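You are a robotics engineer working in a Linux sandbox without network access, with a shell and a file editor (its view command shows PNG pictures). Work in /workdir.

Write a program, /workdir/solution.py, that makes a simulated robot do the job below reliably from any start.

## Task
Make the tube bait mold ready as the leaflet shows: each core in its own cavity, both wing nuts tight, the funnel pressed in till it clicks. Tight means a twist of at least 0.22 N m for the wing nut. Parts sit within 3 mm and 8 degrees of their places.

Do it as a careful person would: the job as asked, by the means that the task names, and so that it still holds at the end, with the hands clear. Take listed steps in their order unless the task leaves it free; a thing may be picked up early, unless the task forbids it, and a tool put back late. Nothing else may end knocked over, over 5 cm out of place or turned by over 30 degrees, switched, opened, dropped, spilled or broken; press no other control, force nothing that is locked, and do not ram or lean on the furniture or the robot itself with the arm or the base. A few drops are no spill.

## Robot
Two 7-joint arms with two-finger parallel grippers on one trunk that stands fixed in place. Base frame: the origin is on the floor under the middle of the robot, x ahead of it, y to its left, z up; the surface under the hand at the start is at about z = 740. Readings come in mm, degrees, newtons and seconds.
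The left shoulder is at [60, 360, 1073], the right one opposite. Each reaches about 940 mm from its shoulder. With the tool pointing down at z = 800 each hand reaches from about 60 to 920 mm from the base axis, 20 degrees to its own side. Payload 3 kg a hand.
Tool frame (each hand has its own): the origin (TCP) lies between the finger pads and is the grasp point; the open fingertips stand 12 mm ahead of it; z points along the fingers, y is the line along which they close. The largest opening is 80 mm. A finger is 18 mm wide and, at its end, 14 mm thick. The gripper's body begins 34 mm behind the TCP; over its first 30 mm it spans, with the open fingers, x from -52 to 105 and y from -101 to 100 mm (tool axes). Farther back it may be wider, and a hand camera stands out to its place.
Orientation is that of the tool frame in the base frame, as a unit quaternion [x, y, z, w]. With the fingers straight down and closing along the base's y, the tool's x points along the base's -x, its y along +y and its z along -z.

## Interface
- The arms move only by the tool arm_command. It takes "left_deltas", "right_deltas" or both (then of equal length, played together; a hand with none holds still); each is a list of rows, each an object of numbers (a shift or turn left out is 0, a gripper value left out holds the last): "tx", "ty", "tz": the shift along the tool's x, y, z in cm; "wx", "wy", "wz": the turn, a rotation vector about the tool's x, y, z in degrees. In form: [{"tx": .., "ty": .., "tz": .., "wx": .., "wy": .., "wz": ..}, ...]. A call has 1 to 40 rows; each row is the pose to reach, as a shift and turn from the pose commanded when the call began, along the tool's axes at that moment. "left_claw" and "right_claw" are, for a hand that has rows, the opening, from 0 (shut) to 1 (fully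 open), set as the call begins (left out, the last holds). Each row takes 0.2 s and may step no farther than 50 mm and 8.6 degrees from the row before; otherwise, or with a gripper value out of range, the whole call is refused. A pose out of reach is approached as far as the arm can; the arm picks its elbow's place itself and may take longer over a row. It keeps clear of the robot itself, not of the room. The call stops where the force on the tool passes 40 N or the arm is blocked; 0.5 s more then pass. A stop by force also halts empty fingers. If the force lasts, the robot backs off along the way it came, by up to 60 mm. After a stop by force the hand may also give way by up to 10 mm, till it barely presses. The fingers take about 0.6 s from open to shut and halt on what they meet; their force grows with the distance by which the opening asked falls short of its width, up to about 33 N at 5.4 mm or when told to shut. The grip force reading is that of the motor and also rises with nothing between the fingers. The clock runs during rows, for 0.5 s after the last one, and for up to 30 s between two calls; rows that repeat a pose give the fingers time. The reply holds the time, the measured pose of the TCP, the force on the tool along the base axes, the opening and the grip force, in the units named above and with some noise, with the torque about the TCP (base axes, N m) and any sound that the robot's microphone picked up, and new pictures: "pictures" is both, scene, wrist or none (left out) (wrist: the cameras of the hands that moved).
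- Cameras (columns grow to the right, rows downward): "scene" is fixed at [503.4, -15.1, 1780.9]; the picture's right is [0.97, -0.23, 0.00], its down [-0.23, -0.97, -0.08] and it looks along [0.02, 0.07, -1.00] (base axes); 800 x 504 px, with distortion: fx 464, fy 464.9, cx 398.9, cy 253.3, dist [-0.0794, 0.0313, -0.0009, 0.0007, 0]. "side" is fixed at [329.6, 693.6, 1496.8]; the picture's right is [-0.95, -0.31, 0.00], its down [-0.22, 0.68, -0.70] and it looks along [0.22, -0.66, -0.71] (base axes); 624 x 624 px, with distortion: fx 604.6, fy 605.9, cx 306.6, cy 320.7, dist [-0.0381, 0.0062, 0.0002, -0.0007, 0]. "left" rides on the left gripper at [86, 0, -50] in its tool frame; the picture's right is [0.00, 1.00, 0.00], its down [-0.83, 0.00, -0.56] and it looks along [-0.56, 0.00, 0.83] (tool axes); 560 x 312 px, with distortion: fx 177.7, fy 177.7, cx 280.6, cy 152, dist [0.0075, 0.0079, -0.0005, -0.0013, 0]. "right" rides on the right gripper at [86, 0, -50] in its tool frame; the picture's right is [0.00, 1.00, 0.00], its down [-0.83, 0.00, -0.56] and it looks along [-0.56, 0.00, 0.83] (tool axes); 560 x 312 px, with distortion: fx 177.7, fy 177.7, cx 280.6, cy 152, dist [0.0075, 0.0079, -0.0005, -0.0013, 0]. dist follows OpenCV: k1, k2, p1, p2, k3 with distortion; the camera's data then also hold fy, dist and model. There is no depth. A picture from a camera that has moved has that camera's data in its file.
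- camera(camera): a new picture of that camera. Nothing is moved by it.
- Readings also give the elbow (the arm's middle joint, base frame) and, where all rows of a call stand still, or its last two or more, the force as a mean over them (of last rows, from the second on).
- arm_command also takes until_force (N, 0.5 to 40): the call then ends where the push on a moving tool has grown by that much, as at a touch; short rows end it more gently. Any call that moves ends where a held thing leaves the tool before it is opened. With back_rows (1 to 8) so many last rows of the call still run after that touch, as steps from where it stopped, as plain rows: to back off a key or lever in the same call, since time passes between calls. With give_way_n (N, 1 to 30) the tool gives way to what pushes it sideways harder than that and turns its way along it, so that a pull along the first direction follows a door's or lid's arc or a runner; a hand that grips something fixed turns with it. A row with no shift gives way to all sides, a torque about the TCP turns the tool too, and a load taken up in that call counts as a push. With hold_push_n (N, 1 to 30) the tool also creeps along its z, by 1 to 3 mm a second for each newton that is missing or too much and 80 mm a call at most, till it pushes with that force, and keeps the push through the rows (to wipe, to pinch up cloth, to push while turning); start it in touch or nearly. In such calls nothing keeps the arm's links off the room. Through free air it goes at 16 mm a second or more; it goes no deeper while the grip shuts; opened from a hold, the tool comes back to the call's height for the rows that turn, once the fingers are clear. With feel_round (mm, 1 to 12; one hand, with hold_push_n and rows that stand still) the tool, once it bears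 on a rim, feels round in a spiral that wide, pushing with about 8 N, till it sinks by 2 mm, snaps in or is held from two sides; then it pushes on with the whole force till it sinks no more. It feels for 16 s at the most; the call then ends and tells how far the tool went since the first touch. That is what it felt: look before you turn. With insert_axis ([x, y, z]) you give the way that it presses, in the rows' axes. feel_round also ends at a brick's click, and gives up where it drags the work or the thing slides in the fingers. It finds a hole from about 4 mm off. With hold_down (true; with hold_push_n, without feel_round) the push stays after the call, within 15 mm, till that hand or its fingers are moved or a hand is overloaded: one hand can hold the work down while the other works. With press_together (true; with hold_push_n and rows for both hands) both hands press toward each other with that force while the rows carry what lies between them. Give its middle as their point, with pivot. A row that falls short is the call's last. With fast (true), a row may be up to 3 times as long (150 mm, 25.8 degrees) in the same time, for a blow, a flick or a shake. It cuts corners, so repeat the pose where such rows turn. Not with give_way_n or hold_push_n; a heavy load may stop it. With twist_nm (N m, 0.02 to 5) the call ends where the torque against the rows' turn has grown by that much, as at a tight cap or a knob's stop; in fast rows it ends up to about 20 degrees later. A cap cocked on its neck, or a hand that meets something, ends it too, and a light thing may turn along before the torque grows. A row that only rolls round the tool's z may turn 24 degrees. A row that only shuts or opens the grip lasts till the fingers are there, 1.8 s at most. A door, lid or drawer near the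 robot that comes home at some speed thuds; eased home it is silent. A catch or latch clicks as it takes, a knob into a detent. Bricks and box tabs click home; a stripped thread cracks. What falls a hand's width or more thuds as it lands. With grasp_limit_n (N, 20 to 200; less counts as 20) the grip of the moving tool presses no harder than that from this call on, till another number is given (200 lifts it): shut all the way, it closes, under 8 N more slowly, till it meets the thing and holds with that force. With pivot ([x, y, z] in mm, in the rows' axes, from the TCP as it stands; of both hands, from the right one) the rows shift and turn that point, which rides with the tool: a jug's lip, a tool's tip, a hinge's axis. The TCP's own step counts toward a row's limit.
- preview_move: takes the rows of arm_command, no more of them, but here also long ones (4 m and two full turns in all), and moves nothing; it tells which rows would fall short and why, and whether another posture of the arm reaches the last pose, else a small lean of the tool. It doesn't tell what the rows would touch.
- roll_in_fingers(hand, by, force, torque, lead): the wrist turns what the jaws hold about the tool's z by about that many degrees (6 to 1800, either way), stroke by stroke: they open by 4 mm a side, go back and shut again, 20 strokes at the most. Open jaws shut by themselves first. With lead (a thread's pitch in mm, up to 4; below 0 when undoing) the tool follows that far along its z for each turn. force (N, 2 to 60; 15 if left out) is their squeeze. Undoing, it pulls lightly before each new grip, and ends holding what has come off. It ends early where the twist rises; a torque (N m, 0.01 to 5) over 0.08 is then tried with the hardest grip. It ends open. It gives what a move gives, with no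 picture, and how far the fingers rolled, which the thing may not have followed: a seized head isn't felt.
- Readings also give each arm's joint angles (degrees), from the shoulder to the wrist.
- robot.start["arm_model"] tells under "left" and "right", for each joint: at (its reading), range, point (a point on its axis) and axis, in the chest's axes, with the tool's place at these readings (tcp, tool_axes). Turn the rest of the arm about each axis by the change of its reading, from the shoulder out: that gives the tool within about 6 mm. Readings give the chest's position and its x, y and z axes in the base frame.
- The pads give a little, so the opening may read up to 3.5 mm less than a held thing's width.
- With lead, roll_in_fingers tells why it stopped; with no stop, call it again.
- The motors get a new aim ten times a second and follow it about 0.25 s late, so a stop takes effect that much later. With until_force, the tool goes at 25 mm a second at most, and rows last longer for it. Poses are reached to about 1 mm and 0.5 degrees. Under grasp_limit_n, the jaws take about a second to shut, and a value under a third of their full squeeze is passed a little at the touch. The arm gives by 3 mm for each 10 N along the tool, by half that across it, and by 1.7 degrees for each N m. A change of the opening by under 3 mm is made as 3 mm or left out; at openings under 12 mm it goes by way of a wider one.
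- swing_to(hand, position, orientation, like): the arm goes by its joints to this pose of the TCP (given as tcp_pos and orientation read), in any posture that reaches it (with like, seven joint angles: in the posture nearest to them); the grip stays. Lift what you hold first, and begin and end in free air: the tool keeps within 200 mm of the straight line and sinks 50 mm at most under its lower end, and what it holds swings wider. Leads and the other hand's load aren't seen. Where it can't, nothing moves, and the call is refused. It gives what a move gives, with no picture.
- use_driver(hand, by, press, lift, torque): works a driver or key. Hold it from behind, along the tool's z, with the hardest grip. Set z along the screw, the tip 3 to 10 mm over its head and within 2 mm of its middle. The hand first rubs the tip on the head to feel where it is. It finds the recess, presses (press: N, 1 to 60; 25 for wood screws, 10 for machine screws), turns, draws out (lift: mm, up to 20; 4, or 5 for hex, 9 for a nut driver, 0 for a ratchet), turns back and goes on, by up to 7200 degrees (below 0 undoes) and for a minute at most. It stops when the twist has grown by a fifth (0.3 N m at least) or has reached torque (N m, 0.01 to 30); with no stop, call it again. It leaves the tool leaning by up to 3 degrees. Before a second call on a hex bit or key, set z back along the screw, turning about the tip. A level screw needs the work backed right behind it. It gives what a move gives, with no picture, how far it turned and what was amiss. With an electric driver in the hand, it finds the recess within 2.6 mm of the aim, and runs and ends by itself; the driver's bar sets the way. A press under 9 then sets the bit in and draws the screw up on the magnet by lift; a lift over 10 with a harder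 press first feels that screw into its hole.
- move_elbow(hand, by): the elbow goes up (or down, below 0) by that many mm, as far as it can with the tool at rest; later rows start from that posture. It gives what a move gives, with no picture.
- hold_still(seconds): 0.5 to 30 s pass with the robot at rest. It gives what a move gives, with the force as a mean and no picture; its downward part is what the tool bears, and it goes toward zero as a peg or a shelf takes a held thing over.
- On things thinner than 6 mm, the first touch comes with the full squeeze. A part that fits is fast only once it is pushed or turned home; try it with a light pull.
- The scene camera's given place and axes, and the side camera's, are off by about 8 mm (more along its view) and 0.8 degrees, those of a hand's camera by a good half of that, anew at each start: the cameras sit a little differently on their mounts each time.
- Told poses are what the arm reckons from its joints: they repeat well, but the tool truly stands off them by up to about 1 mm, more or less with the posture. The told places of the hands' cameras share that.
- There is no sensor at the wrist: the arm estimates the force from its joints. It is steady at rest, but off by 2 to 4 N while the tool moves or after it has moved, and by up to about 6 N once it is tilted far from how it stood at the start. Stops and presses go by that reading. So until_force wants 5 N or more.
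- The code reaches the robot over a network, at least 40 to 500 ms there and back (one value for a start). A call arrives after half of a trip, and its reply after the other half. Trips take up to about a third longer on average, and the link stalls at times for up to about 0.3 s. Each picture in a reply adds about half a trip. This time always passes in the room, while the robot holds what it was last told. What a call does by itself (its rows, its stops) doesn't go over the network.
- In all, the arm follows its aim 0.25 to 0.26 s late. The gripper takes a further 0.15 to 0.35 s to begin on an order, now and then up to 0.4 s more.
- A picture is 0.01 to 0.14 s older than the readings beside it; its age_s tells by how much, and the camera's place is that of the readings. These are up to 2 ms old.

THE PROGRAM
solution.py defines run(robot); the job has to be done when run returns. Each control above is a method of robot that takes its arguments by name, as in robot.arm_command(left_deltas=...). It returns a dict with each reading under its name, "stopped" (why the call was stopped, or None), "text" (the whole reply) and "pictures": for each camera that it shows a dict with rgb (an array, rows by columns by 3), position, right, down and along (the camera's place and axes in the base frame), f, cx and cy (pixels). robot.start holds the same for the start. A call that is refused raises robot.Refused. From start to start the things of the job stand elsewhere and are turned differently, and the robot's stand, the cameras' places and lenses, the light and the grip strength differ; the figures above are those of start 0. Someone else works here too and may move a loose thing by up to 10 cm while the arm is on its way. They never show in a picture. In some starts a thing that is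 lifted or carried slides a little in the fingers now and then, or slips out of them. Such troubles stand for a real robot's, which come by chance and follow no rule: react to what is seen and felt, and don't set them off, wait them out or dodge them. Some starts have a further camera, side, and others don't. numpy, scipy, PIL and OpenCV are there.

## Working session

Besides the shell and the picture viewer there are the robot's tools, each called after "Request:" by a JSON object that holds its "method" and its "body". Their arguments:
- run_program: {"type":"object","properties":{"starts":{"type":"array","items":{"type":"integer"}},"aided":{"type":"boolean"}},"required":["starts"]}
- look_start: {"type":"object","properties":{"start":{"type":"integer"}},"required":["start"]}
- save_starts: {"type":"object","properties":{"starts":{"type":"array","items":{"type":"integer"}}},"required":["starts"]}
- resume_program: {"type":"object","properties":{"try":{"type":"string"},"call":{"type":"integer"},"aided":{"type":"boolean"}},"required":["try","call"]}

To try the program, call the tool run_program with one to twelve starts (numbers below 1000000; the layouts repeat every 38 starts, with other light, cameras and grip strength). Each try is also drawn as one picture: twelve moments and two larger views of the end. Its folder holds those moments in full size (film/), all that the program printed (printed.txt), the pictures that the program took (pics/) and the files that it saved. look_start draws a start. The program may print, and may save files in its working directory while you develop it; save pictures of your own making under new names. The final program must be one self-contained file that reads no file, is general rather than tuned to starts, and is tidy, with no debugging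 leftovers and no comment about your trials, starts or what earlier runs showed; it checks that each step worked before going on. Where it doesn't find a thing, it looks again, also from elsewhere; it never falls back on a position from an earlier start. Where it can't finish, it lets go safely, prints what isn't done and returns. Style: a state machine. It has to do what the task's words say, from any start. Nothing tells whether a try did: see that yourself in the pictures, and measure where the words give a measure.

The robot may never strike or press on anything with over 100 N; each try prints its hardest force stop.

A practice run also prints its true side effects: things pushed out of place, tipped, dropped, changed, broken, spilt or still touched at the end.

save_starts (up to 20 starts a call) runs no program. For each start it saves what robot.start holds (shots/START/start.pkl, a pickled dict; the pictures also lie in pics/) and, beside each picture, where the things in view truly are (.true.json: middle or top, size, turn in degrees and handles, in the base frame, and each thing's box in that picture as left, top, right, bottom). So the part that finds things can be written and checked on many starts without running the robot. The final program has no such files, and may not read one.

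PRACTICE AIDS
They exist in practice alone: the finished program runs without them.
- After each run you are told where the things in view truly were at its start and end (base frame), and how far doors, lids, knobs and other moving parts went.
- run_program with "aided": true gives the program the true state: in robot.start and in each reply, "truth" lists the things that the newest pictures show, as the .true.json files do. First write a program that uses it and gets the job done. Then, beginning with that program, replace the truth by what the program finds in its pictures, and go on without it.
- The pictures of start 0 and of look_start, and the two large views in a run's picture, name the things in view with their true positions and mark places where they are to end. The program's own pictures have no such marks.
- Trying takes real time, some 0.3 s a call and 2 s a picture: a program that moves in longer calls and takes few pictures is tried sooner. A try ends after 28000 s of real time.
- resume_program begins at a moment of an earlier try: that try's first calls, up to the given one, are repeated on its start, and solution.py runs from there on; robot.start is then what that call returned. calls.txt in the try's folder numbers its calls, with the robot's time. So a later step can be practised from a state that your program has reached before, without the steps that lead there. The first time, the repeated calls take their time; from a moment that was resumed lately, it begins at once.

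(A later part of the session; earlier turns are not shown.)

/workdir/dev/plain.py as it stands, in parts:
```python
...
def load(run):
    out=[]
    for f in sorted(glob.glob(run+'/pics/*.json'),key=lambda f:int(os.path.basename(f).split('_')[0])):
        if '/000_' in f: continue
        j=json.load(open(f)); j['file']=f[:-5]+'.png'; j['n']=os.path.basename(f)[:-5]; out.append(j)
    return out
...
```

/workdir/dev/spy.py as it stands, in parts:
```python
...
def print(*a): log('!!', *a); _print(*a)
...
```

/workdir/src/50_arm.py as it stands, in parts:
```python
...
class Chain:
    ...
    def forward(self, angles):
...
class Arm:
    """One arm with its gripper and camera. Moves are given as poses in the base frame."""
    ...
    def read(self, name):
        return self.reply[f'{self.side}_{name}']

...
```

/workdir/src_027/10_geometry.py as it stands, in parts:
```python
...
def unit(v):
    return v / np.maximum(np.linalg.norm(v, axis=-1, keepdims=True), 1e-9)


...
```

```bash
cd /workdir && cat > dev/t31.py <<'E'
exec(open('/workdir/dev/runlib.py').read())
import types,re
s=pickle.load(open('/workdir/shots/20/start.pkl','rb')); arms={h[0]:Arm(types.SimpleNamespace(start=s),h) for h in('left','right')}
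def rows(run):
    L=open(run+'/out.txt').read().split('\n'); mold=None; closed=False
    for l in L:
        m=re.match(r'   cal \w+ \[(.*?)\]',l)
        if m: mold=np.array(m.group(1).split(),float)
        if 'sighted yes' in l and 'upper half' in l: closed=True
        m=re.match(r"      c(\d+) (\w) .*?\[([-\d., ]+)\] F .* q \[([-\d ]+)\]",l)
        if m and mold is not None:
            yield int(m.group(1)),m.group(2),np.array(m.group(3).split(','),float),np.array(m.group(4).split(),float),mold,closed,'leant' in l and 'stopped' in l
def joints(h,tcp,q):
    tool,P,A=arms[h].chain.forward(q[None]); return P[0]+tcp-tool[0,:3,3],A[0],tool[0]
if __name__=='__main__':
  print(arms['r'].chain.points)
  for run in ('032_start134','032_start172'):
    for c,h,tcp,q,mold,closed,hit in rows('/workdir/runs/'+run):
        if hit or (run,c) in(('032_start134',958),('032_start134',262),('032_start172',238)):
            P,A,tool=joints(h,tcp,q); knob=mold+(0,0,74); f=unit(P[4]-P[3]); d=knob-P[4]
            print(c,hit,'wrist',P[4].round(),P[5].round(),P[6].round(),'knob: dist %.0f along forearm %.0f along q6 axis %.0f radial %.0f'%(np.linalg.norm(d),d@f,d@A[5],np.linalg.norm(d-(d@A[5])*A[5])),'q5',q[4], 'ax6z %.2f'%A[5][2])
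E
python3 dev/t31.py
```

```text
[[  60.1 -360.2 1072.8]
 [  60.1 -360.2 1072.8]
 [ -20.6 -349.7 1378.1]
 [  58.5 -359.2 1399.4]
 [ 420.3 -403.5 1253. ]
 [ 420.3 -403.5 1253. ]
 [ 507.7 -414.2 1146. ]]
262 False wrist [696. -90. 881.] [696. -90. 881.] [809. -25. 835.] knob: dist 74 along forearm 50 along q6 axis 30 radial 68 q5 -27.0 ax6z -0.45
336 True wrist [ 708. -132.  893.] [ 708. -132.  893.] [808. -43. 857.] knob: dist 101 along forearm 62 along q6 axis 68 radial 75 q5 -55.0 ax6z -0.57
398 True wrist [ 709. -132.  898.] [ 709. -132.  898.] [806. -41. 858.] knob: dist 105 along forearm 63 along q6 axis 71 radial 78 q5 -60.0 ax6z -0.61
463 True wrist [ 709. -134.  893.] [ 709. -134.  893.] [806. -42. 856.] knob: dist 102 along forearm 61 along q6 axis 69 radial 75 q5 -60.0 ax6z -0.60
526 True wrist [ 709. -131.  893.] [ 709. -131.  893.] [808. -41. 857.] knob: dist 100 along forearm 60 along q6 axis 68 radial 73 q5 -56.0 ax6z -0.59
589 True wrist [ 696. -129.  881.] [ 696. -129.  881.] [801. -44. 850.] knob: dist 92 along forearm 67 along q6 axis 54 radial 75 q5 -35.0 ax6z -0.53
649 True wrist [ 690. -122.  876.] [ 690. -122.  876.] [801. -43. 849.] knob: dist 86 along forearm 68 along q6 axis 46 radial 73 q5 -26.0 ax6z -0.48
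709 True wrist [ 709. -131.  894.] [ 709. -131.  894.] [809. -42. 858.] knob: dist 101 along forearm 60 along q6 axis 69 radial 74 q5 -57.0 ax6z -0.58
772 True wrist [ 709. -131.  897.] [ 709. -131.  897.] [805. -41. 858.] knob: dist 104 along forearm 63 along q6 axis 70 radial 77 q5 -60.0 ax6z -0.61
894 True wrist [ 692. -105.  892.] [ 692. -105.  892.] [797. -27. 848.] knob: dist 90 along forearm 68 along q6 axis 49 radial 76 q5 -33.0 ax6z -0.64
958 False wrist [ 705. -118.  869.] [ 705. -118.  869.] [815. -41. 833.] knob: dist 75 along forearm 47 along q6 axis 47 radial 58 q5 -55.0 ax6z -0.43
238 False wrist [697. -90. 886.] [697. -90. 886.] [807. -23. 835.] knob: dist 78 along forearm 53 along q6 axis 33 radial 71 q5 -36.0 ax6z -0.46
367 True wrist [ 707. -127.  892.] [ 707. -127.  892.] [807. -39. 857.] knob: dist 99 along forearm 60 along q6 axis 67 radial 73 q5 -53.0 ax6z -0.59
427 True wrist [ 702. -118.  874.] [ 702. -118.  874.] [810. -36. 846.] knob: dist 80 along forearm 54 along q6 axis 51 radial 61 q5 -36.0 ax6z -0.53
488 True wrist [ 705. -119.  878.] [ 705. -119.  878.] [812. -37. 844.] knob: dist 83 along forearm 53 along q6 axis 54 radial 63 q5 -44.0 ax6z -0.52
551 True wrist [ 703. -122.  873.] [ 703. -122.  873.] [811. -39. 844.] knob: dist 81 along forearm 54 along q6 axis 53 radial 62 q5 -40.0 ax6z -0.51
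609 True wrist [ 692. -121.  874.] [ 692. -121.  874.] [802. -41. 848.] knob: dist 85 along forearm 66 along q6 axis 47 radial 70 q5 -27.0 ax6z -0.49
670 True wrist [ 694. -123.  876.] [ 694. -123.  876.] [802. -42. 849.] knob: dist 87 along forearm 66 along q6 axis 49 radial 71 q5 -28.0 ax6z -0.48
731 True wrist [ 702. -120.  871.] [ 702. -120.  871.] [811. -39. 845.] knob: dist 79 along forearm 53 along q6 axis 51 radial 60 q5 -37.0 ax6z -0.50
793 True wrist [ 685. -109.  871.] [ 685. -109.  871.] [802. -38. 848.] knob: dist 78 along forearm 67 along q6 axis 35 radial 70 q5 -13.0 ax6z -0.41
855 True wrist [ 693. -107.  866.] [ 693. -107.  866.] [810. -36. 842.] knob: dist 70 along forearm 56 along q6 axis 36 radial 60 q5 -17.0 ax6z -0.43
```

```bash
cd /workdir; wc -l src/*; ls runs | tail -20
```

```text
  154 src/10_geometry.py
  228 src/20_parts.py
  265 src/30_views.py
  276 src/40_finding.py
  210 src/50_arm.py
  101 src/60_room.py
  182 src/70_plans.py
  611 src/80_job.py
 2027 total
030_start119
030_start120
030_start121
030_start122
031_start123
031_start124
031_start125
031_start126
031_start127
031_start128
031_start129
031_start130
032_start131
032_start132
032_start133
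032_start134
032_start135
032_start136
032_start137
032_start172
```

```bash
cd /workdir; cat src/10_geometry.py src/20_parts.py
```

```text
"""Makes the tube bait mold ready: cores, dowel pins, upper half, wing nuts, funnel.

Lengths are in mm and angles in degrees. A pose is a 4 x 4 matrix in the base frame.
"""
import copy
import itertools
import math
from dataclasses import dataclass, replace
from enum import Enum, auto
from functools import cached_property, lru_cache

import cv2
import numpy as np
from scipy.spatial import ConvexHull
from scipy.spatial.transform import Rotation

TABLE = 740.0
X, Y, Z = np.eye(3)


# ---------------------------------------------------------------- geometry

def unit(v):
    return v / np.maximum(np.linalg.norm(v, axis=-1, keepdims=True), 1e-9)


def wrap(angle):
    return (angle + 180) % 360 - 180


def turn(vector):
    """Rotation matrices of rotation vectors."""
    vector = np.array(vector, float)
    matrices = Rotation.from_rotvec(vector.reshape(-1, 3), degrees=True).as_matrix()
    return matrices.reshape(vector.shape + (3,))


def turn_vector(matrix):
    """Rotation vectors of rotation matrices."""
    vectors = Rotation.from_matrix(np.array(matrix).reshape(-1, 3, 3)).as_rotvec(degrees=True)
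    return vectors.reshape(matrix.shape[:-1])


def pose(position=(0, 0, 0), axes=np.eye(3)):
    position, axes = np.asarray(position, float), np.asarray(axes, float)
    result = np.zeros(np.broadcast_shapes(position.shape[:-1], axes.shape[:-2]) + (4, 4))
    result[..., :3, :3], result[..., :3, 3], result[..., 3, 3] = axes, position, 1
    return result


def flat_pose(x, y, z, yaw):
    return pose((x, y, z), turn(yaw * Z))


def raised(where, height):
    return pose(np.multiply.outer(height, Z)) @ where


def inverse(where):
    return np.linalg.inv(where)


def carry(where, points):
    """Points given in a frame, as seen from outside it."""
    return points @ np.swapaxes(where[..., :3, :3], -1, -2) + where[..., None, :3, 3]


def spot(where, point):
    return where[..., :3, :3] @ np.asarray(point, float) + where[..., :3, 3]


def angle_between(a, b):
    return np.degrees(np.arccos(np.clip(np.sum(unit(a) * unit(b), -1), -1, 1)))


def heading(where):
    return np.degrees(np.arctan2(where[..., 1, 0], where[..., 0, 0]))


def spins(count):
    """Evenly spaced turns about z."""
    return pose(axes=turn(np.outer(np.arange(count) * 360 / count, Z)))


def grid(*axes):
    return np.stack(np.meshgrid(*axes, indexing='ij'), -1).reshape(-1, len(axes)).astype(float)


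# ---------------------------------------------------------------- shapes

def box(xs, ys, zs):
    return grid(xs, ys, zs)


def circle(x, y, z, radius, sides=24):
    angles = np.arange(sides) * 2 * np.pi / sides
    return np.column_stack([x + radius * np.cos(angles), y + radius * np.sin(angles), np.full(sides, z)])


def square(x, y, z, side):
    return np.array([(x, y, z)]) + side / 2 * np.array([(-1, -1, 0), (1, -1, 0), (1, 1, 0), (-1, 1, 0)])


def lathe(profile, x=0, y=0):
    """The corners of a turned body from its (radius, height) pairs."""
    return np.vstack([circle(x, y, z, radius) for radius, z in profile])


class Shape:
    """A thing as convex solids, each (corners, paint), with the rims of holes in level faces."""

    def __init__(self, solids, rims=(), step=1.5):
        self.solids = [(corners[ConvexHull(corners).vertices], paint) for corners, paint in solids]
        self.corners, self.rims = np.vstack([corners for corners, _ in self.solids]), list(rims)
        self.planes = []
        edges = []
        for index, (corners, _) in enumerate(self.solids):
            hull = ConvexHull(corners)
            self.planes.append(np.unique(hull.equations.round(4), axis=0))
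            normals = hull.equations[:, :3]
            for face, k in itertools.product(range(len(normals)), range(3)):
                other = hull.neighbors[face, k]
                if other > face and normals[face] @ normals[other] < 0.9999:
                    start, end = corners[np.delete(hull.simplices[face], k)]
                    edges.append((start, end, normals[face], normals[other], index))
        for rim in rims:
            edges += [(start, end, Z, Z, -1) for start, end in zip(rim, np.roll(rim, 1, 0))]
        samples = []
        for start, end, left, right, index in edges:
            count = max(1, round(np.linalg.norm(end - start) / step))
            samples += [(start + (end - start) * (k + 0.5) / count, (end - start) / count, left, right, index)
                        for k in range(count)]
        self.points, self.spans, self.lefts, self.rights, self.owners = map(np.array, zip(*samples))
        self.sharp = (np.sum(self.lefts * self.rights, 1) < 0.7) | (self.owners < 0)
        self.paints = np.array([paint for _, paint in self.solids] + [''])[self.owners]

    def above(self, level):
        """What shows of it when it is sunk so deep."""
        return Shape([(np.maximum(corners, (-np.inf, -np.inf, level)), paint)
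                      for corners, paint in self.solids if corners[:, 2].max() > level + 1], self.rims, 1)

    def outline(self, eye):
        """The edge points that an eye in this shape's frame sees, and which of them bound a solid."""
        rays = eye - self.points
        left, right = np.sum(self.lefts * rays, 1) > 0, np.sum(self.rights * rays, 1) > 0
        seen = np.flatnonzero((left != right) | (left & self.sharp))
        for index, planes in enumerate(self.planes):
            start = self.points[seen] @ planes[:, :3].T + planes[:, 3] + 0.2
            rate = rays[seen] @ planes[:, :3].T
            crossing = -start / np.where(np.abs(rate) < 1e-9, 1e-9, rate)
            enters = np.where(rate < -1e-9, crossing, 0).max(1).clip(0)
            leaves = np.where(rate < -1e-9, 1, crossing).min(1)
            seen = seen[(enters >= leaves) | (self.owners[seen] == index)]
        return seen, (left != right)[seen]


# ---------------------------------------------------------------- the things of the job

PLATE = 28.0
LID_TOP = PLATE + 16
POCKETS = [(u, -30.9) for u in (-42, -14, 14, 42)]
DOWELS = [(-68, 30), (68, 30)]
STUDS = [(-68, -6), (68, -6)]
SPRUE = (0, 34)


def lid_parts(foot):
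    knob = lathe([(8, 16), (11, 30), (11, 41), (9.5, 44.5), (6.5, 46)]) + foot * Z
    top = foot + 16
    rims = [circle(*hole, top, 5.3) for hole in DOWELS] + [circle(*hole, top, 4.4) for hole in STUDS]
    rims += [circle(*SPRUE, top, 5)] + [square(*pocket, top, 17.6) for pocket in POCKETS]
    return knob, rims


def lid_shape():
    knob, rims = lid_parts(0)
    return Shape([(box((-80, 80), (-45, 45), (0, 16)), ''), (knob, 'knob')], rims, 2.5)


def mold_shape(closed):
    top = LID_TOP if closed else PLATE
    solids = [(box((-80, 80), (-45, 45), (12, top)), ''), (box((-94, 94), (-57, 57), (0, 12)), '')]
    solids += [(lathe([(3.8, top), (3.8, 55.2)], *stud), '') for stud in STUDS]
    for side in (1, -1):
        lug, bolt = box((94 * side, 116 * side), (-12, 12), (0, 3)), lathe([(4.5, 3), (4.5, 5.5)], 106 * side)
        solids += [(lug, ''), (bolt, '')]
    if closed:
        knob, rims = lid_parts(PLATE)
        return Shape(solids + [(knob, 'knob')], rims, 2.5)
    rims = [circle(*hole, PLATE, 5.1) for hole in DOWELS] + [square(*pocket, PLATE, 16.6) for pocket in POCKETS]
    return Shape(solids, rims + [box((-45, 45), (31.4, 36.6), (PLATE,))[[0, 1, 3, 2]]], 2.5)


def core_shape(paint, length, radius):
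    rod = lathe([(radius, 7.7), (radius, length - 10), (1, length - 8)])[:, [0, 2, 1]] + 8 * Z
    return Shape([(box((-7.7, 7.7), (-7.7, 7.7), (0, 22.7)), paint), (rod, '')])


def nut_shape():
    outline = (7.5, 0.5), (20, 12), (19.2, 20), (16.8, 22), (11, 21.8), (5.5, 11.3)
    wing = np.array([(x, y, z) for x, z in outline for y in (-2.1, 2.1)])
    return Shape([(lathe([(7.9, 0), (7.9, 12)]), 'brass'), (wing, 'brass'), (wing * (-1, 1, 1), 'brass')], step=1)


PIN_SHAPE = Shape([(lathe([(3.8, 0), (4.6, 0.7), (4.9, 2), (4.9, 23.7), (4.6, 25), (3.8, 25.7)]), 'odd')],
                  [circle(0, 0, 25.7, 4.1)])
FUNNEL_SHAPE = Shape([(lathe([(3.2, 0), (3.5, 10)]), 'copper'), (lathe([(8, 10), (12.6, 25), (12.9, 34)]), 'copper')])
RACK_SHAPE = Shape([(box((-75, 75), (-22, 22), (0, 16)), 'wood')], step=4)
LEAFLET_SHAPE = Shape([(np.array([(x, y + back, z) for x in (-210, 210) for y, z in ((0, 0), (134, 265))
                                  for back in (0, 1)]), 'paper')], step=8)
PADS_SHAPE = Shape([(box((-8.5, 8.8), (side * 40, side * 49.1), (-5.2, 9.9)), '') for side in (1, -1)], step=1)

GAPE = 14.0
ON_PAD = (0, 5.5), (0, 8), (2.5, 7), (-2.5, 7), (4, 8), (-4, 8), (5.5, 9.5), (-5.5, 9.5)


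@dataclass(frozen=True)
class Rest:
    """A way to lie on a level surface.

    tip is the turn from upright, period the yaw after which it looks the same, moves how often it
    has to be turned over before it can be seated, and roll how far it may rock about its own axis.
    """
    tip: tuple
    period: float
    moves: int = 0
    roll: float = 0


@dataclass(frozen=True)
class Grip:
    """A line along which the fingers may close on a thing, and up to what lean that serves to seat it."""
    heading: float
    height: float
    width: float
    seats_up_to: float = -1
    cost: float = 0


@dataclass(eq=False)
class Grasp:
    """The tool's pose in the thing's frame."""
    tool: np.ndarray
    width: float
    cost: float
    seats: bool = False
    loose: bool = False


@dataclass(eq=False)
class Kind:
    """A sort of thing. Its frame has z up as it sits in the mold, and its foot at the origin.

    middle is the height of a point in its body, symmetry the number of turns about z that leave it
    the same, settles the tilt from which it falls back to rest, and plain the quality of a match
    from which on it is taken to be there.
    """
    name: str
    shape: Shape
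    paint: str
    middle: float
    rests: list
    grips: list = ()
    symmetry: int = 1
    settles: float = 0
    plain: float = 0.42

    def resting(self, rest, x, y, z, yaw):
        """Its pose with the middle over (x, y) on a surface at height z."""
        tipped = pose(axes=turn(rest.tip)) @ pose(-self.middle * Z)
        return flat_pose(x, y, z - carry(tipped, self.shape.corners)[:, 2].min(), yaw) @ tipped

    def centre(self, where):
        return spot(where, self.middle * Z)

    @cached_property
    def radius(self):
        return np.linalg.norm(self.shape.corners - self.middle * Z, axis=1).max()

    @cached_property
    def blob(self):
        """The paint by which it stands out, and the middle of what has that paint."""
        corners = np.vstack([corners for corners, paint in self.shape.solids if paint])
        return max(paint for _, paint in self.shape.solids), (corners.min(0) + corners.max(0)) / 2

    @cached_property
    def attitudes(self):
        """Turns that cover, some 20 degrees apart, all the ways in which it may lie or lean."""
        tilts = range(0, {LID: 41, PIN: 101}.get(self, 181), 20)
        tips = [tilt * spin[:3, 0] for tilt in tilts
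                for spin in spins(max(1, round(18 * math.sin(math.radians(tilt)))))]
        return [turn(tip) @ turn(yaw * Z) for tip in tips for yaw in np.arange(0, 360 / self.symmetry, 20)]

    @cached_property
    def skin(self):
        return box_faces(self.shape.corners.min(0), self.shape.corners.max(0), 12)

    @cached_property
    def twins(self):
        turns = spins(self.symmetry)
        return np.vstack([turns, pose(2 * self.middle * Z, turn(180 * X)) @ turns]) if self is PIN else turns

    @cached_property
    def grasps(self):
        """Every grasp by one of its grips that meets it nowhere else."""
        found, sides = [], (1,) if self.symmetry % 2 == 0 else (1, -1)
        for grip, side, lean, (x, z) in itertools.product(self.grips, sides, range(-175, 181, 5), ON_PAD):
            closing = side * turn(grip.heading * Z)[:, 0]
            pointing = turn(lean * closing) @ -Z
            axes = np.column_stack([np.cross(closing, pointing), closing, pointing])
            tool = pose(grip.height * Z - axes @ (x, 0, z), axes)
            px, py, pz = carry(inverse(tool), self.shape.points).T
            if not np.any((np.abs(px) < 10.5) & (np.abs(py) > grip.width / 2 + 1) & (pz < 13.3) | (pz < -31)):
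                cost = ((z - ON_PAD[0][1]) / 4) ** 2
                seats = abs(lean) <= grip.seats_up_to and (not cost or abs(lean) > 30)
                found.append(Grasp(tool, grip.width, grip.cost + cost, seats))
        return found

    def loose_grasps(self, where):
        """Grasps from all round. They only serve to shift the thing, as it may turn in the closing fingers.

        Those cost least in which the pads meet it well inside their edges, at places that face each other.
        """
        found, middle, points = [], self.centre(where), carry(where, self.shape.points)
        levels = np.unique(np.maximum(middle[2] - (11, 8, 5, 2), points[:, 2].min() + 1.2))
        aside, level = grid(range(-15, 16, 3), levels - middle[2]).T
        for yaw, pitch in grid(range(0, 360, 10), (-32, -24, -12, 0, 12, 24, 32, 38, 42, 46)):
            axes = tool_axes(yaw, pitch)
            tips = np.outer(aside, turn(yaw * Z)[:, 0]) + np.outer(level + 9 * abs(math.sin(math.radians(pitch))), Z)
            origins, local = tips @ axes - 12 * Z, (points - middle) @ axes
            inset = np.minimum(9 - np.abs(local[:, 0] - origins[:, [0]]), 12 - local[:, 2] + origins[:, [2]])
            for origin, inside, near in zip(origins, inset > 2, inset > -2.5):
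                if inside.sum() < 10 or local[:, 2].min() - origin[2] < -31:
                    continue
                met, low, high = local[inside], local[near, 1].min(), local[near, 1].max()
                ends = np.array([met[side * met[:, 1] > np.max(side * met[:, 1]) - 0.8].mean(0) for side in (-1, 1)])
                span = ends[1, 1] - ends[0, 1]
                skew = np.linalg.norm((ends[1] - ends[0])[::2]) / max(span, 1)
                off_middle = np.linalg.norm(ends.mean(0)[::2])
                off_pad = np.linalg.norm(np.clip(ends - origin, (-9, 0, 5), (9, 0, 12)) - 5 * Z, axis=1).max()
                cost = span / 50 + 5 * skew + max(high - low - span - 1, 0) / 1.5 + off_middle / 8 + off_pad / 8
                if 7 < span and high - low < 50 and cost < 6:
                    tool = inverse(where) @ pose(middle + axes @ (origin + (low + high) / 2 * Y), axes)
                    found.append(Grasp(tool, 2 * round((high - low) / 2), cost, loose=True))
        return found


UPRIGHT = (0, 0, 0)
CORE_RESTS = [Rest(UPRIGHT, 360), Rest((0, 90, 0), 360, 1), Rest((0, -90, 0), 360, 1), Rest((90, 0, 0), 360, 1),
              Rest((0, 180, 0), 360, 2)]
CORES = [Kind(f'{paint} core', core_shape(paint, length, radius), paint, 11.5, CORE_RESTS,
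              [Grip(90, 19.7, 16, 25), Grip(0, 14, 16)], 1, 10, 0.56)
         for paint, length, radius in (('red', 40, 2), ('yellow', 45, 2.4), ('green', 50, 2.8), ('blue', 55, 3))]
PIN = Kind('dowel pin', PIN_SHAPE, 'odd', 12.85, [Rest(UPRIGHT, 0), Rest((90, 0, 0), 180, 1)],
           [Grip(0, 21, 10, 35)], 24, 8, 0.4)
LID = Kind('upper half', lid_shape(), 'grey', 8, [Rest(UPRIGHT, 360)],
           [Grip(0, 31, 22, 15), Grip(90, 31, 22, 15, 0.7), Grip(45, 31, 22, 15, 1), Grip(135, 31, 22, 15, 1)],
           plain=0.52)
NUT = Kind('wing nut', nut_shape(), 'brass', 10,
           [Rest(UPRIGHT, 180), Rest((90, 0, 0), 360, 1, 12), Rest((120, 0, 0), 360, 2), Rest((180, 0, 0), 180, 2)],
           [Grip(90, 8.5, 15, 0), Grip(0, 14.3, 39)], 2, 10, 0.35)
FUNNEL = Kind('funnel', FUNNEL_SHAPE, 'copper', 21,
              [Rest((73, 0, 0), 360), Rest(UPRIGHT, 0, -1), Rest((180, 0, 0), 0, 1)],
              [Grip(0, 27, 25.5, 40)], 24, 20, 0.5)
MOLD = Kind('lower half', mold_shape(False), 'grey', 14, [Rest(UPRIGHT, 360)])
CLOSED_MOLD = Kind('closed mold', mold_shape(True), 'grey', 14, [Rest(UPRIGHT, 360)])
RACK = Kind('rack', RACK_SHAPE, 'wood', 8, [Rest(UPRIGHT, 180)])
LEAFLET = Kind('leaflet', LEAFLET_SHAPE, 'paper', 0, [Rest(UPRIGHT, 360)])

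# Each paint is a stretch of tints, log(red / green) and log(blue / green) less the table's, and a width.
PAINTS = {
    'table': ((0, -0.05), (0.01, 0.11), 0.07),
    'grey': ((0.11, 0.28), (0.23, 0.1), 0.09),
    'red': ((0.7, 0.1), (1.5, -0.08), 0.2),
    'yellow': ((0.22, -0.75), (0.36, -2.2), 0.17),
    'green': ((-0.2, -0.12), (-0.9, -0.9), 0.13),
    'blue': ((-0.1, 0.52), (-0.35, 1.0), 0.18),
    'brass': ((0.22, -0.22), (0.45, -0.85), 0.17),
    'wood': ((0.32, 0), (0.47, -0.33), 0.09),
    'knob': ((0.38, 0.08), (0.6, -0.25), 0.1),
    'copper': ((0.58, -0.15), (0.9, -0.5), 0.2),
}
```

```bash
cd /workdir; cat src/50_arm.py
```

```text
# ---------------------------------------------------------------- the arms

DOWN = np.diag([-1.0, 1.0, -1.0])
WIDE = 80.0
FULL_STRETCH = 0.996


def tool_axes(yaw, pitch=0):
    """Fingers down, turned by yaw; pitch raises the camera's side."""
    return turn(np.multiply.outer(yaw, Z)) @ DOWN @ turn(np.multiply.outer(pitch, Y))


def lean_of(where):
    """The level rotation vector that tips the fingers from straight down to where they point."""
    pointing = where[..., :3, 2]
    return unit(np.cross(-Z, pointing)) * angle_between(-Z, pointing)[..., None]


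def backed_off(where, height):
    """The tool as nearly straight above as it can be without shifting along the fingers' closing line."""
    return pose(np.multiply.outer(height, unit(Z - where[2, 1] * where[:3, 1]))) @ where


def line_to(start, goal, step, turn_step=6.0):
    """Evenly spaced poses from just after start to goal."""
    shift, spin = goal[:3, 3] - start[:3, 3], turn_vector(goal[:3, :3] @ start[:3, :3].T)
    count = max(1, math.ceil(np.linalg.norm(shift) / step), math.ceil(np.linalg.norm(spin) / turn_step))
    shares = np.arange(1, count + 1)[:, None] / count
    return list(pose(start[:3, 3] + shares * shift, turn(shares * spin) @ start[:3, :3]))


class Chain:
    """An arm's joints, to tell beforehand what it reaches and where its links will be."""

    def __init__(self, model, chest):
        self.at, self.limits = np.array(model['at']), np.array(model['range'])
        self.points = carry(chest, np.array(model['point']))
        self.axes = unit(np.array(model['axis'])) @ chest[:3, :3].T
        self.tool = chest @ pose(model['tcp'], np.array(model['tool_axes']).T)
        self.shoulder = self.points[0]
        self.sense = np.sign(self.axes[0, 2])

    def bearing(self, position):
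        return np.degrees(np.arctan2(position[..., 1] - self.shoulder[1], position[..., 0] - self.shoulder[0]))

    def middle_yaw(self, position):
        return self.bearing(position) - self.sense * self.limits[6].mean()

    def yaw_of(self, where):
        """The tool's yaw, counted within the sweep of the last joint."""
        level = turn(-lean_of(where)) @ where[..., :3, :3] @ DOWN
        middle = self.middle_yaw(where[..., :3, 3])
        return middle + wrap(heading(level) - middle)

    def stretch(self, goals):
        """The share of their length to which upper arm and forearm have to stretch."""
        elbow, wrist = self.points[3:5]
        hand, shoulder = spot(inverse(self.tool), wrist), spot(inverse(goals), self.shoulder)
        across = np.linalg.norm(shoulder[..., :2], axis=-1) - np.linalg.norm(hand[:2])
        length = math.dist(self.shoulder, elbow) + math.dist(elbow, wrist)
        return np.hypot(across, shoulder[..., 2] - hand[2]) / length

    def forward(self, angles):
        moved, points, axes = pose(np.zeros((len(angles), 3))), [], []
        for point, axis, change in zip(self.points, self.axes, (angles - self.at).T):
            points.append(spot(moved, point))
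            axes.append(moved[:, :3, :3] @ axis)
            spin = turn(change[:, None] * axis)
            moved = moved @ pose(point - spin @ point, spin)
        return moved @ self.tool, np.stack(points, 1), np.stack(axes, 1)

    def upright(self, goals):
        """Joint angles with the elbow up that bring the tool near each goal."""
        bearing = self.bearing(goals[:, :3, 3])
        angles = np.tile([0.0, 30, 0, 95, 0, 55, 0], (len(goals), 1))
        angles[:, 0], angles[:, 6] = self.sense * bearing, self.sense * (bearing - self.yaw_of(goals))
        return angles

    def solve(self, goals):
        """For each goal: how strained the posture is (infinite out of reach), and the joints' places."""
        angles = self.upright(goals)
        for _ in range(14):
            tool, points, axes = self.forward(angles)
            spin = turn_vector(goals[:, :3, :3] @ np.swapaxes(tool[:, :3, :3], 1, 2))
            error = np.hstack([goals[:, :3, 3] - tool[:, :3, 3], 4 * spin])
            effect = np.dstack([np.radians(np.cross(axes, tool[:, None, :3, 3] - points)), 4 * axes])
            damped = np.swapaxes(effect, 1, 2) @ effect + 0.05 * np.eye(6)
            step = (effect @ np.linalg.solve(damped, error[..., None]))[..., 0]
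            angles += step * 20 / np.maximum(np.abs(step).max(1, keepdims=True), 20)
        room = np.minimum(angles - self.limits[:, 0], self.limits[:, 1] - angles).min(1)
        room = np.minimum(room, 174 - np.abs(self.yaw_of(goals) - self.middle_yaw(goals[:, :3, 3])))
        stretch = self.stretch(goals)
        strain = np.clip(1 - room / 30, 0, None) ** 2 + 3 * np.clip((stretch - 0.9) * 10, 0, None) ** 4
        strain += np.clip(np.abs(angles[:, 4]) / 60 - 0.5, 0, None) ** 2
        return np.where((np.abs(error).max(1) < 4) & (room > 6) & (stretch < FULL_STRETCH), strain, np.inf), points


class Arm:
    """One arm with its gripper and camera. Moves are given as poses in the base frame."""

    def __init__(self, robot, side):
        self.robot, self.side, self.reply = robot, side, robot.start
        chest = pose(robot.start['chest position'], np.array(robot.start['chest axes']).T)
        self.chain = Chain(robot.start['arm_model'][side], chest)
        self.camera = Camera(robot.start['pictures'][side], self.pose)
        self.outward = np.sign(self.chain.shoulder[1])
        self.park = pose(self.chain.shoulder * (1, 1, 0) + (340, 130 * self.outward, TABLE + 290), DOWN)
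        self.mold, self.first_views = None, []
        self.clicked = False

    def read(self, name):
        return self.reply[f'{self.side}_{name}']

    @property
    def pose(self):
        return pose(self.read('tcp_pos'), Rotation.from_quat(self.read('orientation')).as_matrix())

    @property
    def opening(self):
        return self.read('grip_width')

    @property
    def swivel(self):
        """How far the elbow has drifted to the side, as it does when the hand turns."""
        return abs(self.read('joint angles')[2])

    def raise_elbow(self):
        self.reply = self.robot.move_elbow(hand=self.side, by=300)

    def swing_to_park(self):
        quaternion = Rotation.from_matrix(self.park[:3, :3]).as_quat()
        posture = self.chain.upright(self.park[None])[0]
        self.reply = self.robot.swing_to(hand=self.side, position=self.park[:3, 3].tolist(),
                                         orientation=quaternion.tolist(), like=posture.tolist())

    def rows(self, poses):
        steps = inverse(self.pose) @ np.array(poses)
        values = np.hstack([steps[:, :3, 3] / 10, turn_vector(steps[:, :3, :3])])
        return [dict(zip(('tx', 'ty', 'tz', 'wx', 'wy', 'wz'), map(float, row))) for row in values]

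    def command(self, poses, opening=None, **options):
        options[f'{self.side}_deltas'] = self.rows(poses)
        if opening is not None:
            options[f'{self.side}_claw'] = float(np.clip(opening / WIDE, 0, 1))
        self.reply = self.robot.arm_command(**options)
        self.clicked |= any(line.startswith('heard') and ('snap' in line or 'click' in line)
                            for line in self.reply['text'].splitlines())
        return not self.reply['stopped']

    def follow(self, poses):
        """Goes through closely spaced poses; False if it was stopped or fell short."""
        for first in range(0, len(poses), 24):
            piece = poses[first:first + 24]
            for rest in piece, piece[-1:]:
                if not self.command(line_to(self.pose, rest[0], 45, 8) + rest[1:]):
                    return False
                miss = np.linalg.norm(self.pose[:3, 3] - piece[-1][:3, 3])
                if miss < 2.5:
                    break
            if miss > 6:
                return False
        return True

    def slide(self, goal, step):
        return self.follow(line_to(self.pose, goal, step))

    def lower(self, poses, force):
        """Goes through poses till it touches something."""
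        for first in range(0, len(poses), 36):
            piece = line_to(self.pose, poses[first], 45, 8) + list(poses[first + 1:first + 36])
            if not self.command(piece, until_force=force):
                break

    def feel_in(self, width, force):
        self.command([self.pose] * 2, hold_push_n=force, feel_round=width, insert_axis=(-self.pose[2, :3]).tolist())

    def roll(self, yaw, step, advance=0.0, **options):
        """Turns the upright tool about its own axis to a yaw, advancing along it; False if it was stopped."""
        angle = float(self.chain.yaw_of(self.pose) - yaw)
        count = max(1, math.ceil(abs(angle) / step))
        options[f'{self.side}_deltas'] = [{'wz': angle * k / count, 'tz': advance / 10 * k / count}
                                          for k in range(1, count + 1)]
        self.reply = self.robot.arm_command(**options)
        return not self.reply['stopped']

    def twist(self):
        """The mean torque about the vertical that the tool bears at rest."""
        readings = []
        for _ in range(3):
            self.command([self.pose])
            readings.append(self.read('wrist_torque')[2])
        return np.mean(readings)

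    def grip(self, opening):
        self.command([self.pose] * 2, opening)

    def look(self):
        self.command([self.pose] * 2, pictures='wrist')
        return View(self.reply['pictures'][self.side], self.camera, self.pose, self.opening)

    def between(self, start, goal, step):
        """Poses from just after start to goal that turn the way the wrist can."""
        ends = np.array([start, goal])
        places, leans, yaws = ends[:, :3, 3], lean_of(ends), self.chain.yaw_of(ends)
        spin = np.hypot(yaws[1] - yaws[0], np.linalg.norm(leans[1] - leans[0]))
        count = max(1, math.ceil(np.linalg.norm(places[1] - places[0]) / step), math.ceil(spin / 6))
        places, leans, yaws = (np.linspace(*values, count + 1)[1:] for values in (places, leans, yaws))
        return list(pose(places, turn(leans) @ tool_axes(yaws)))
```

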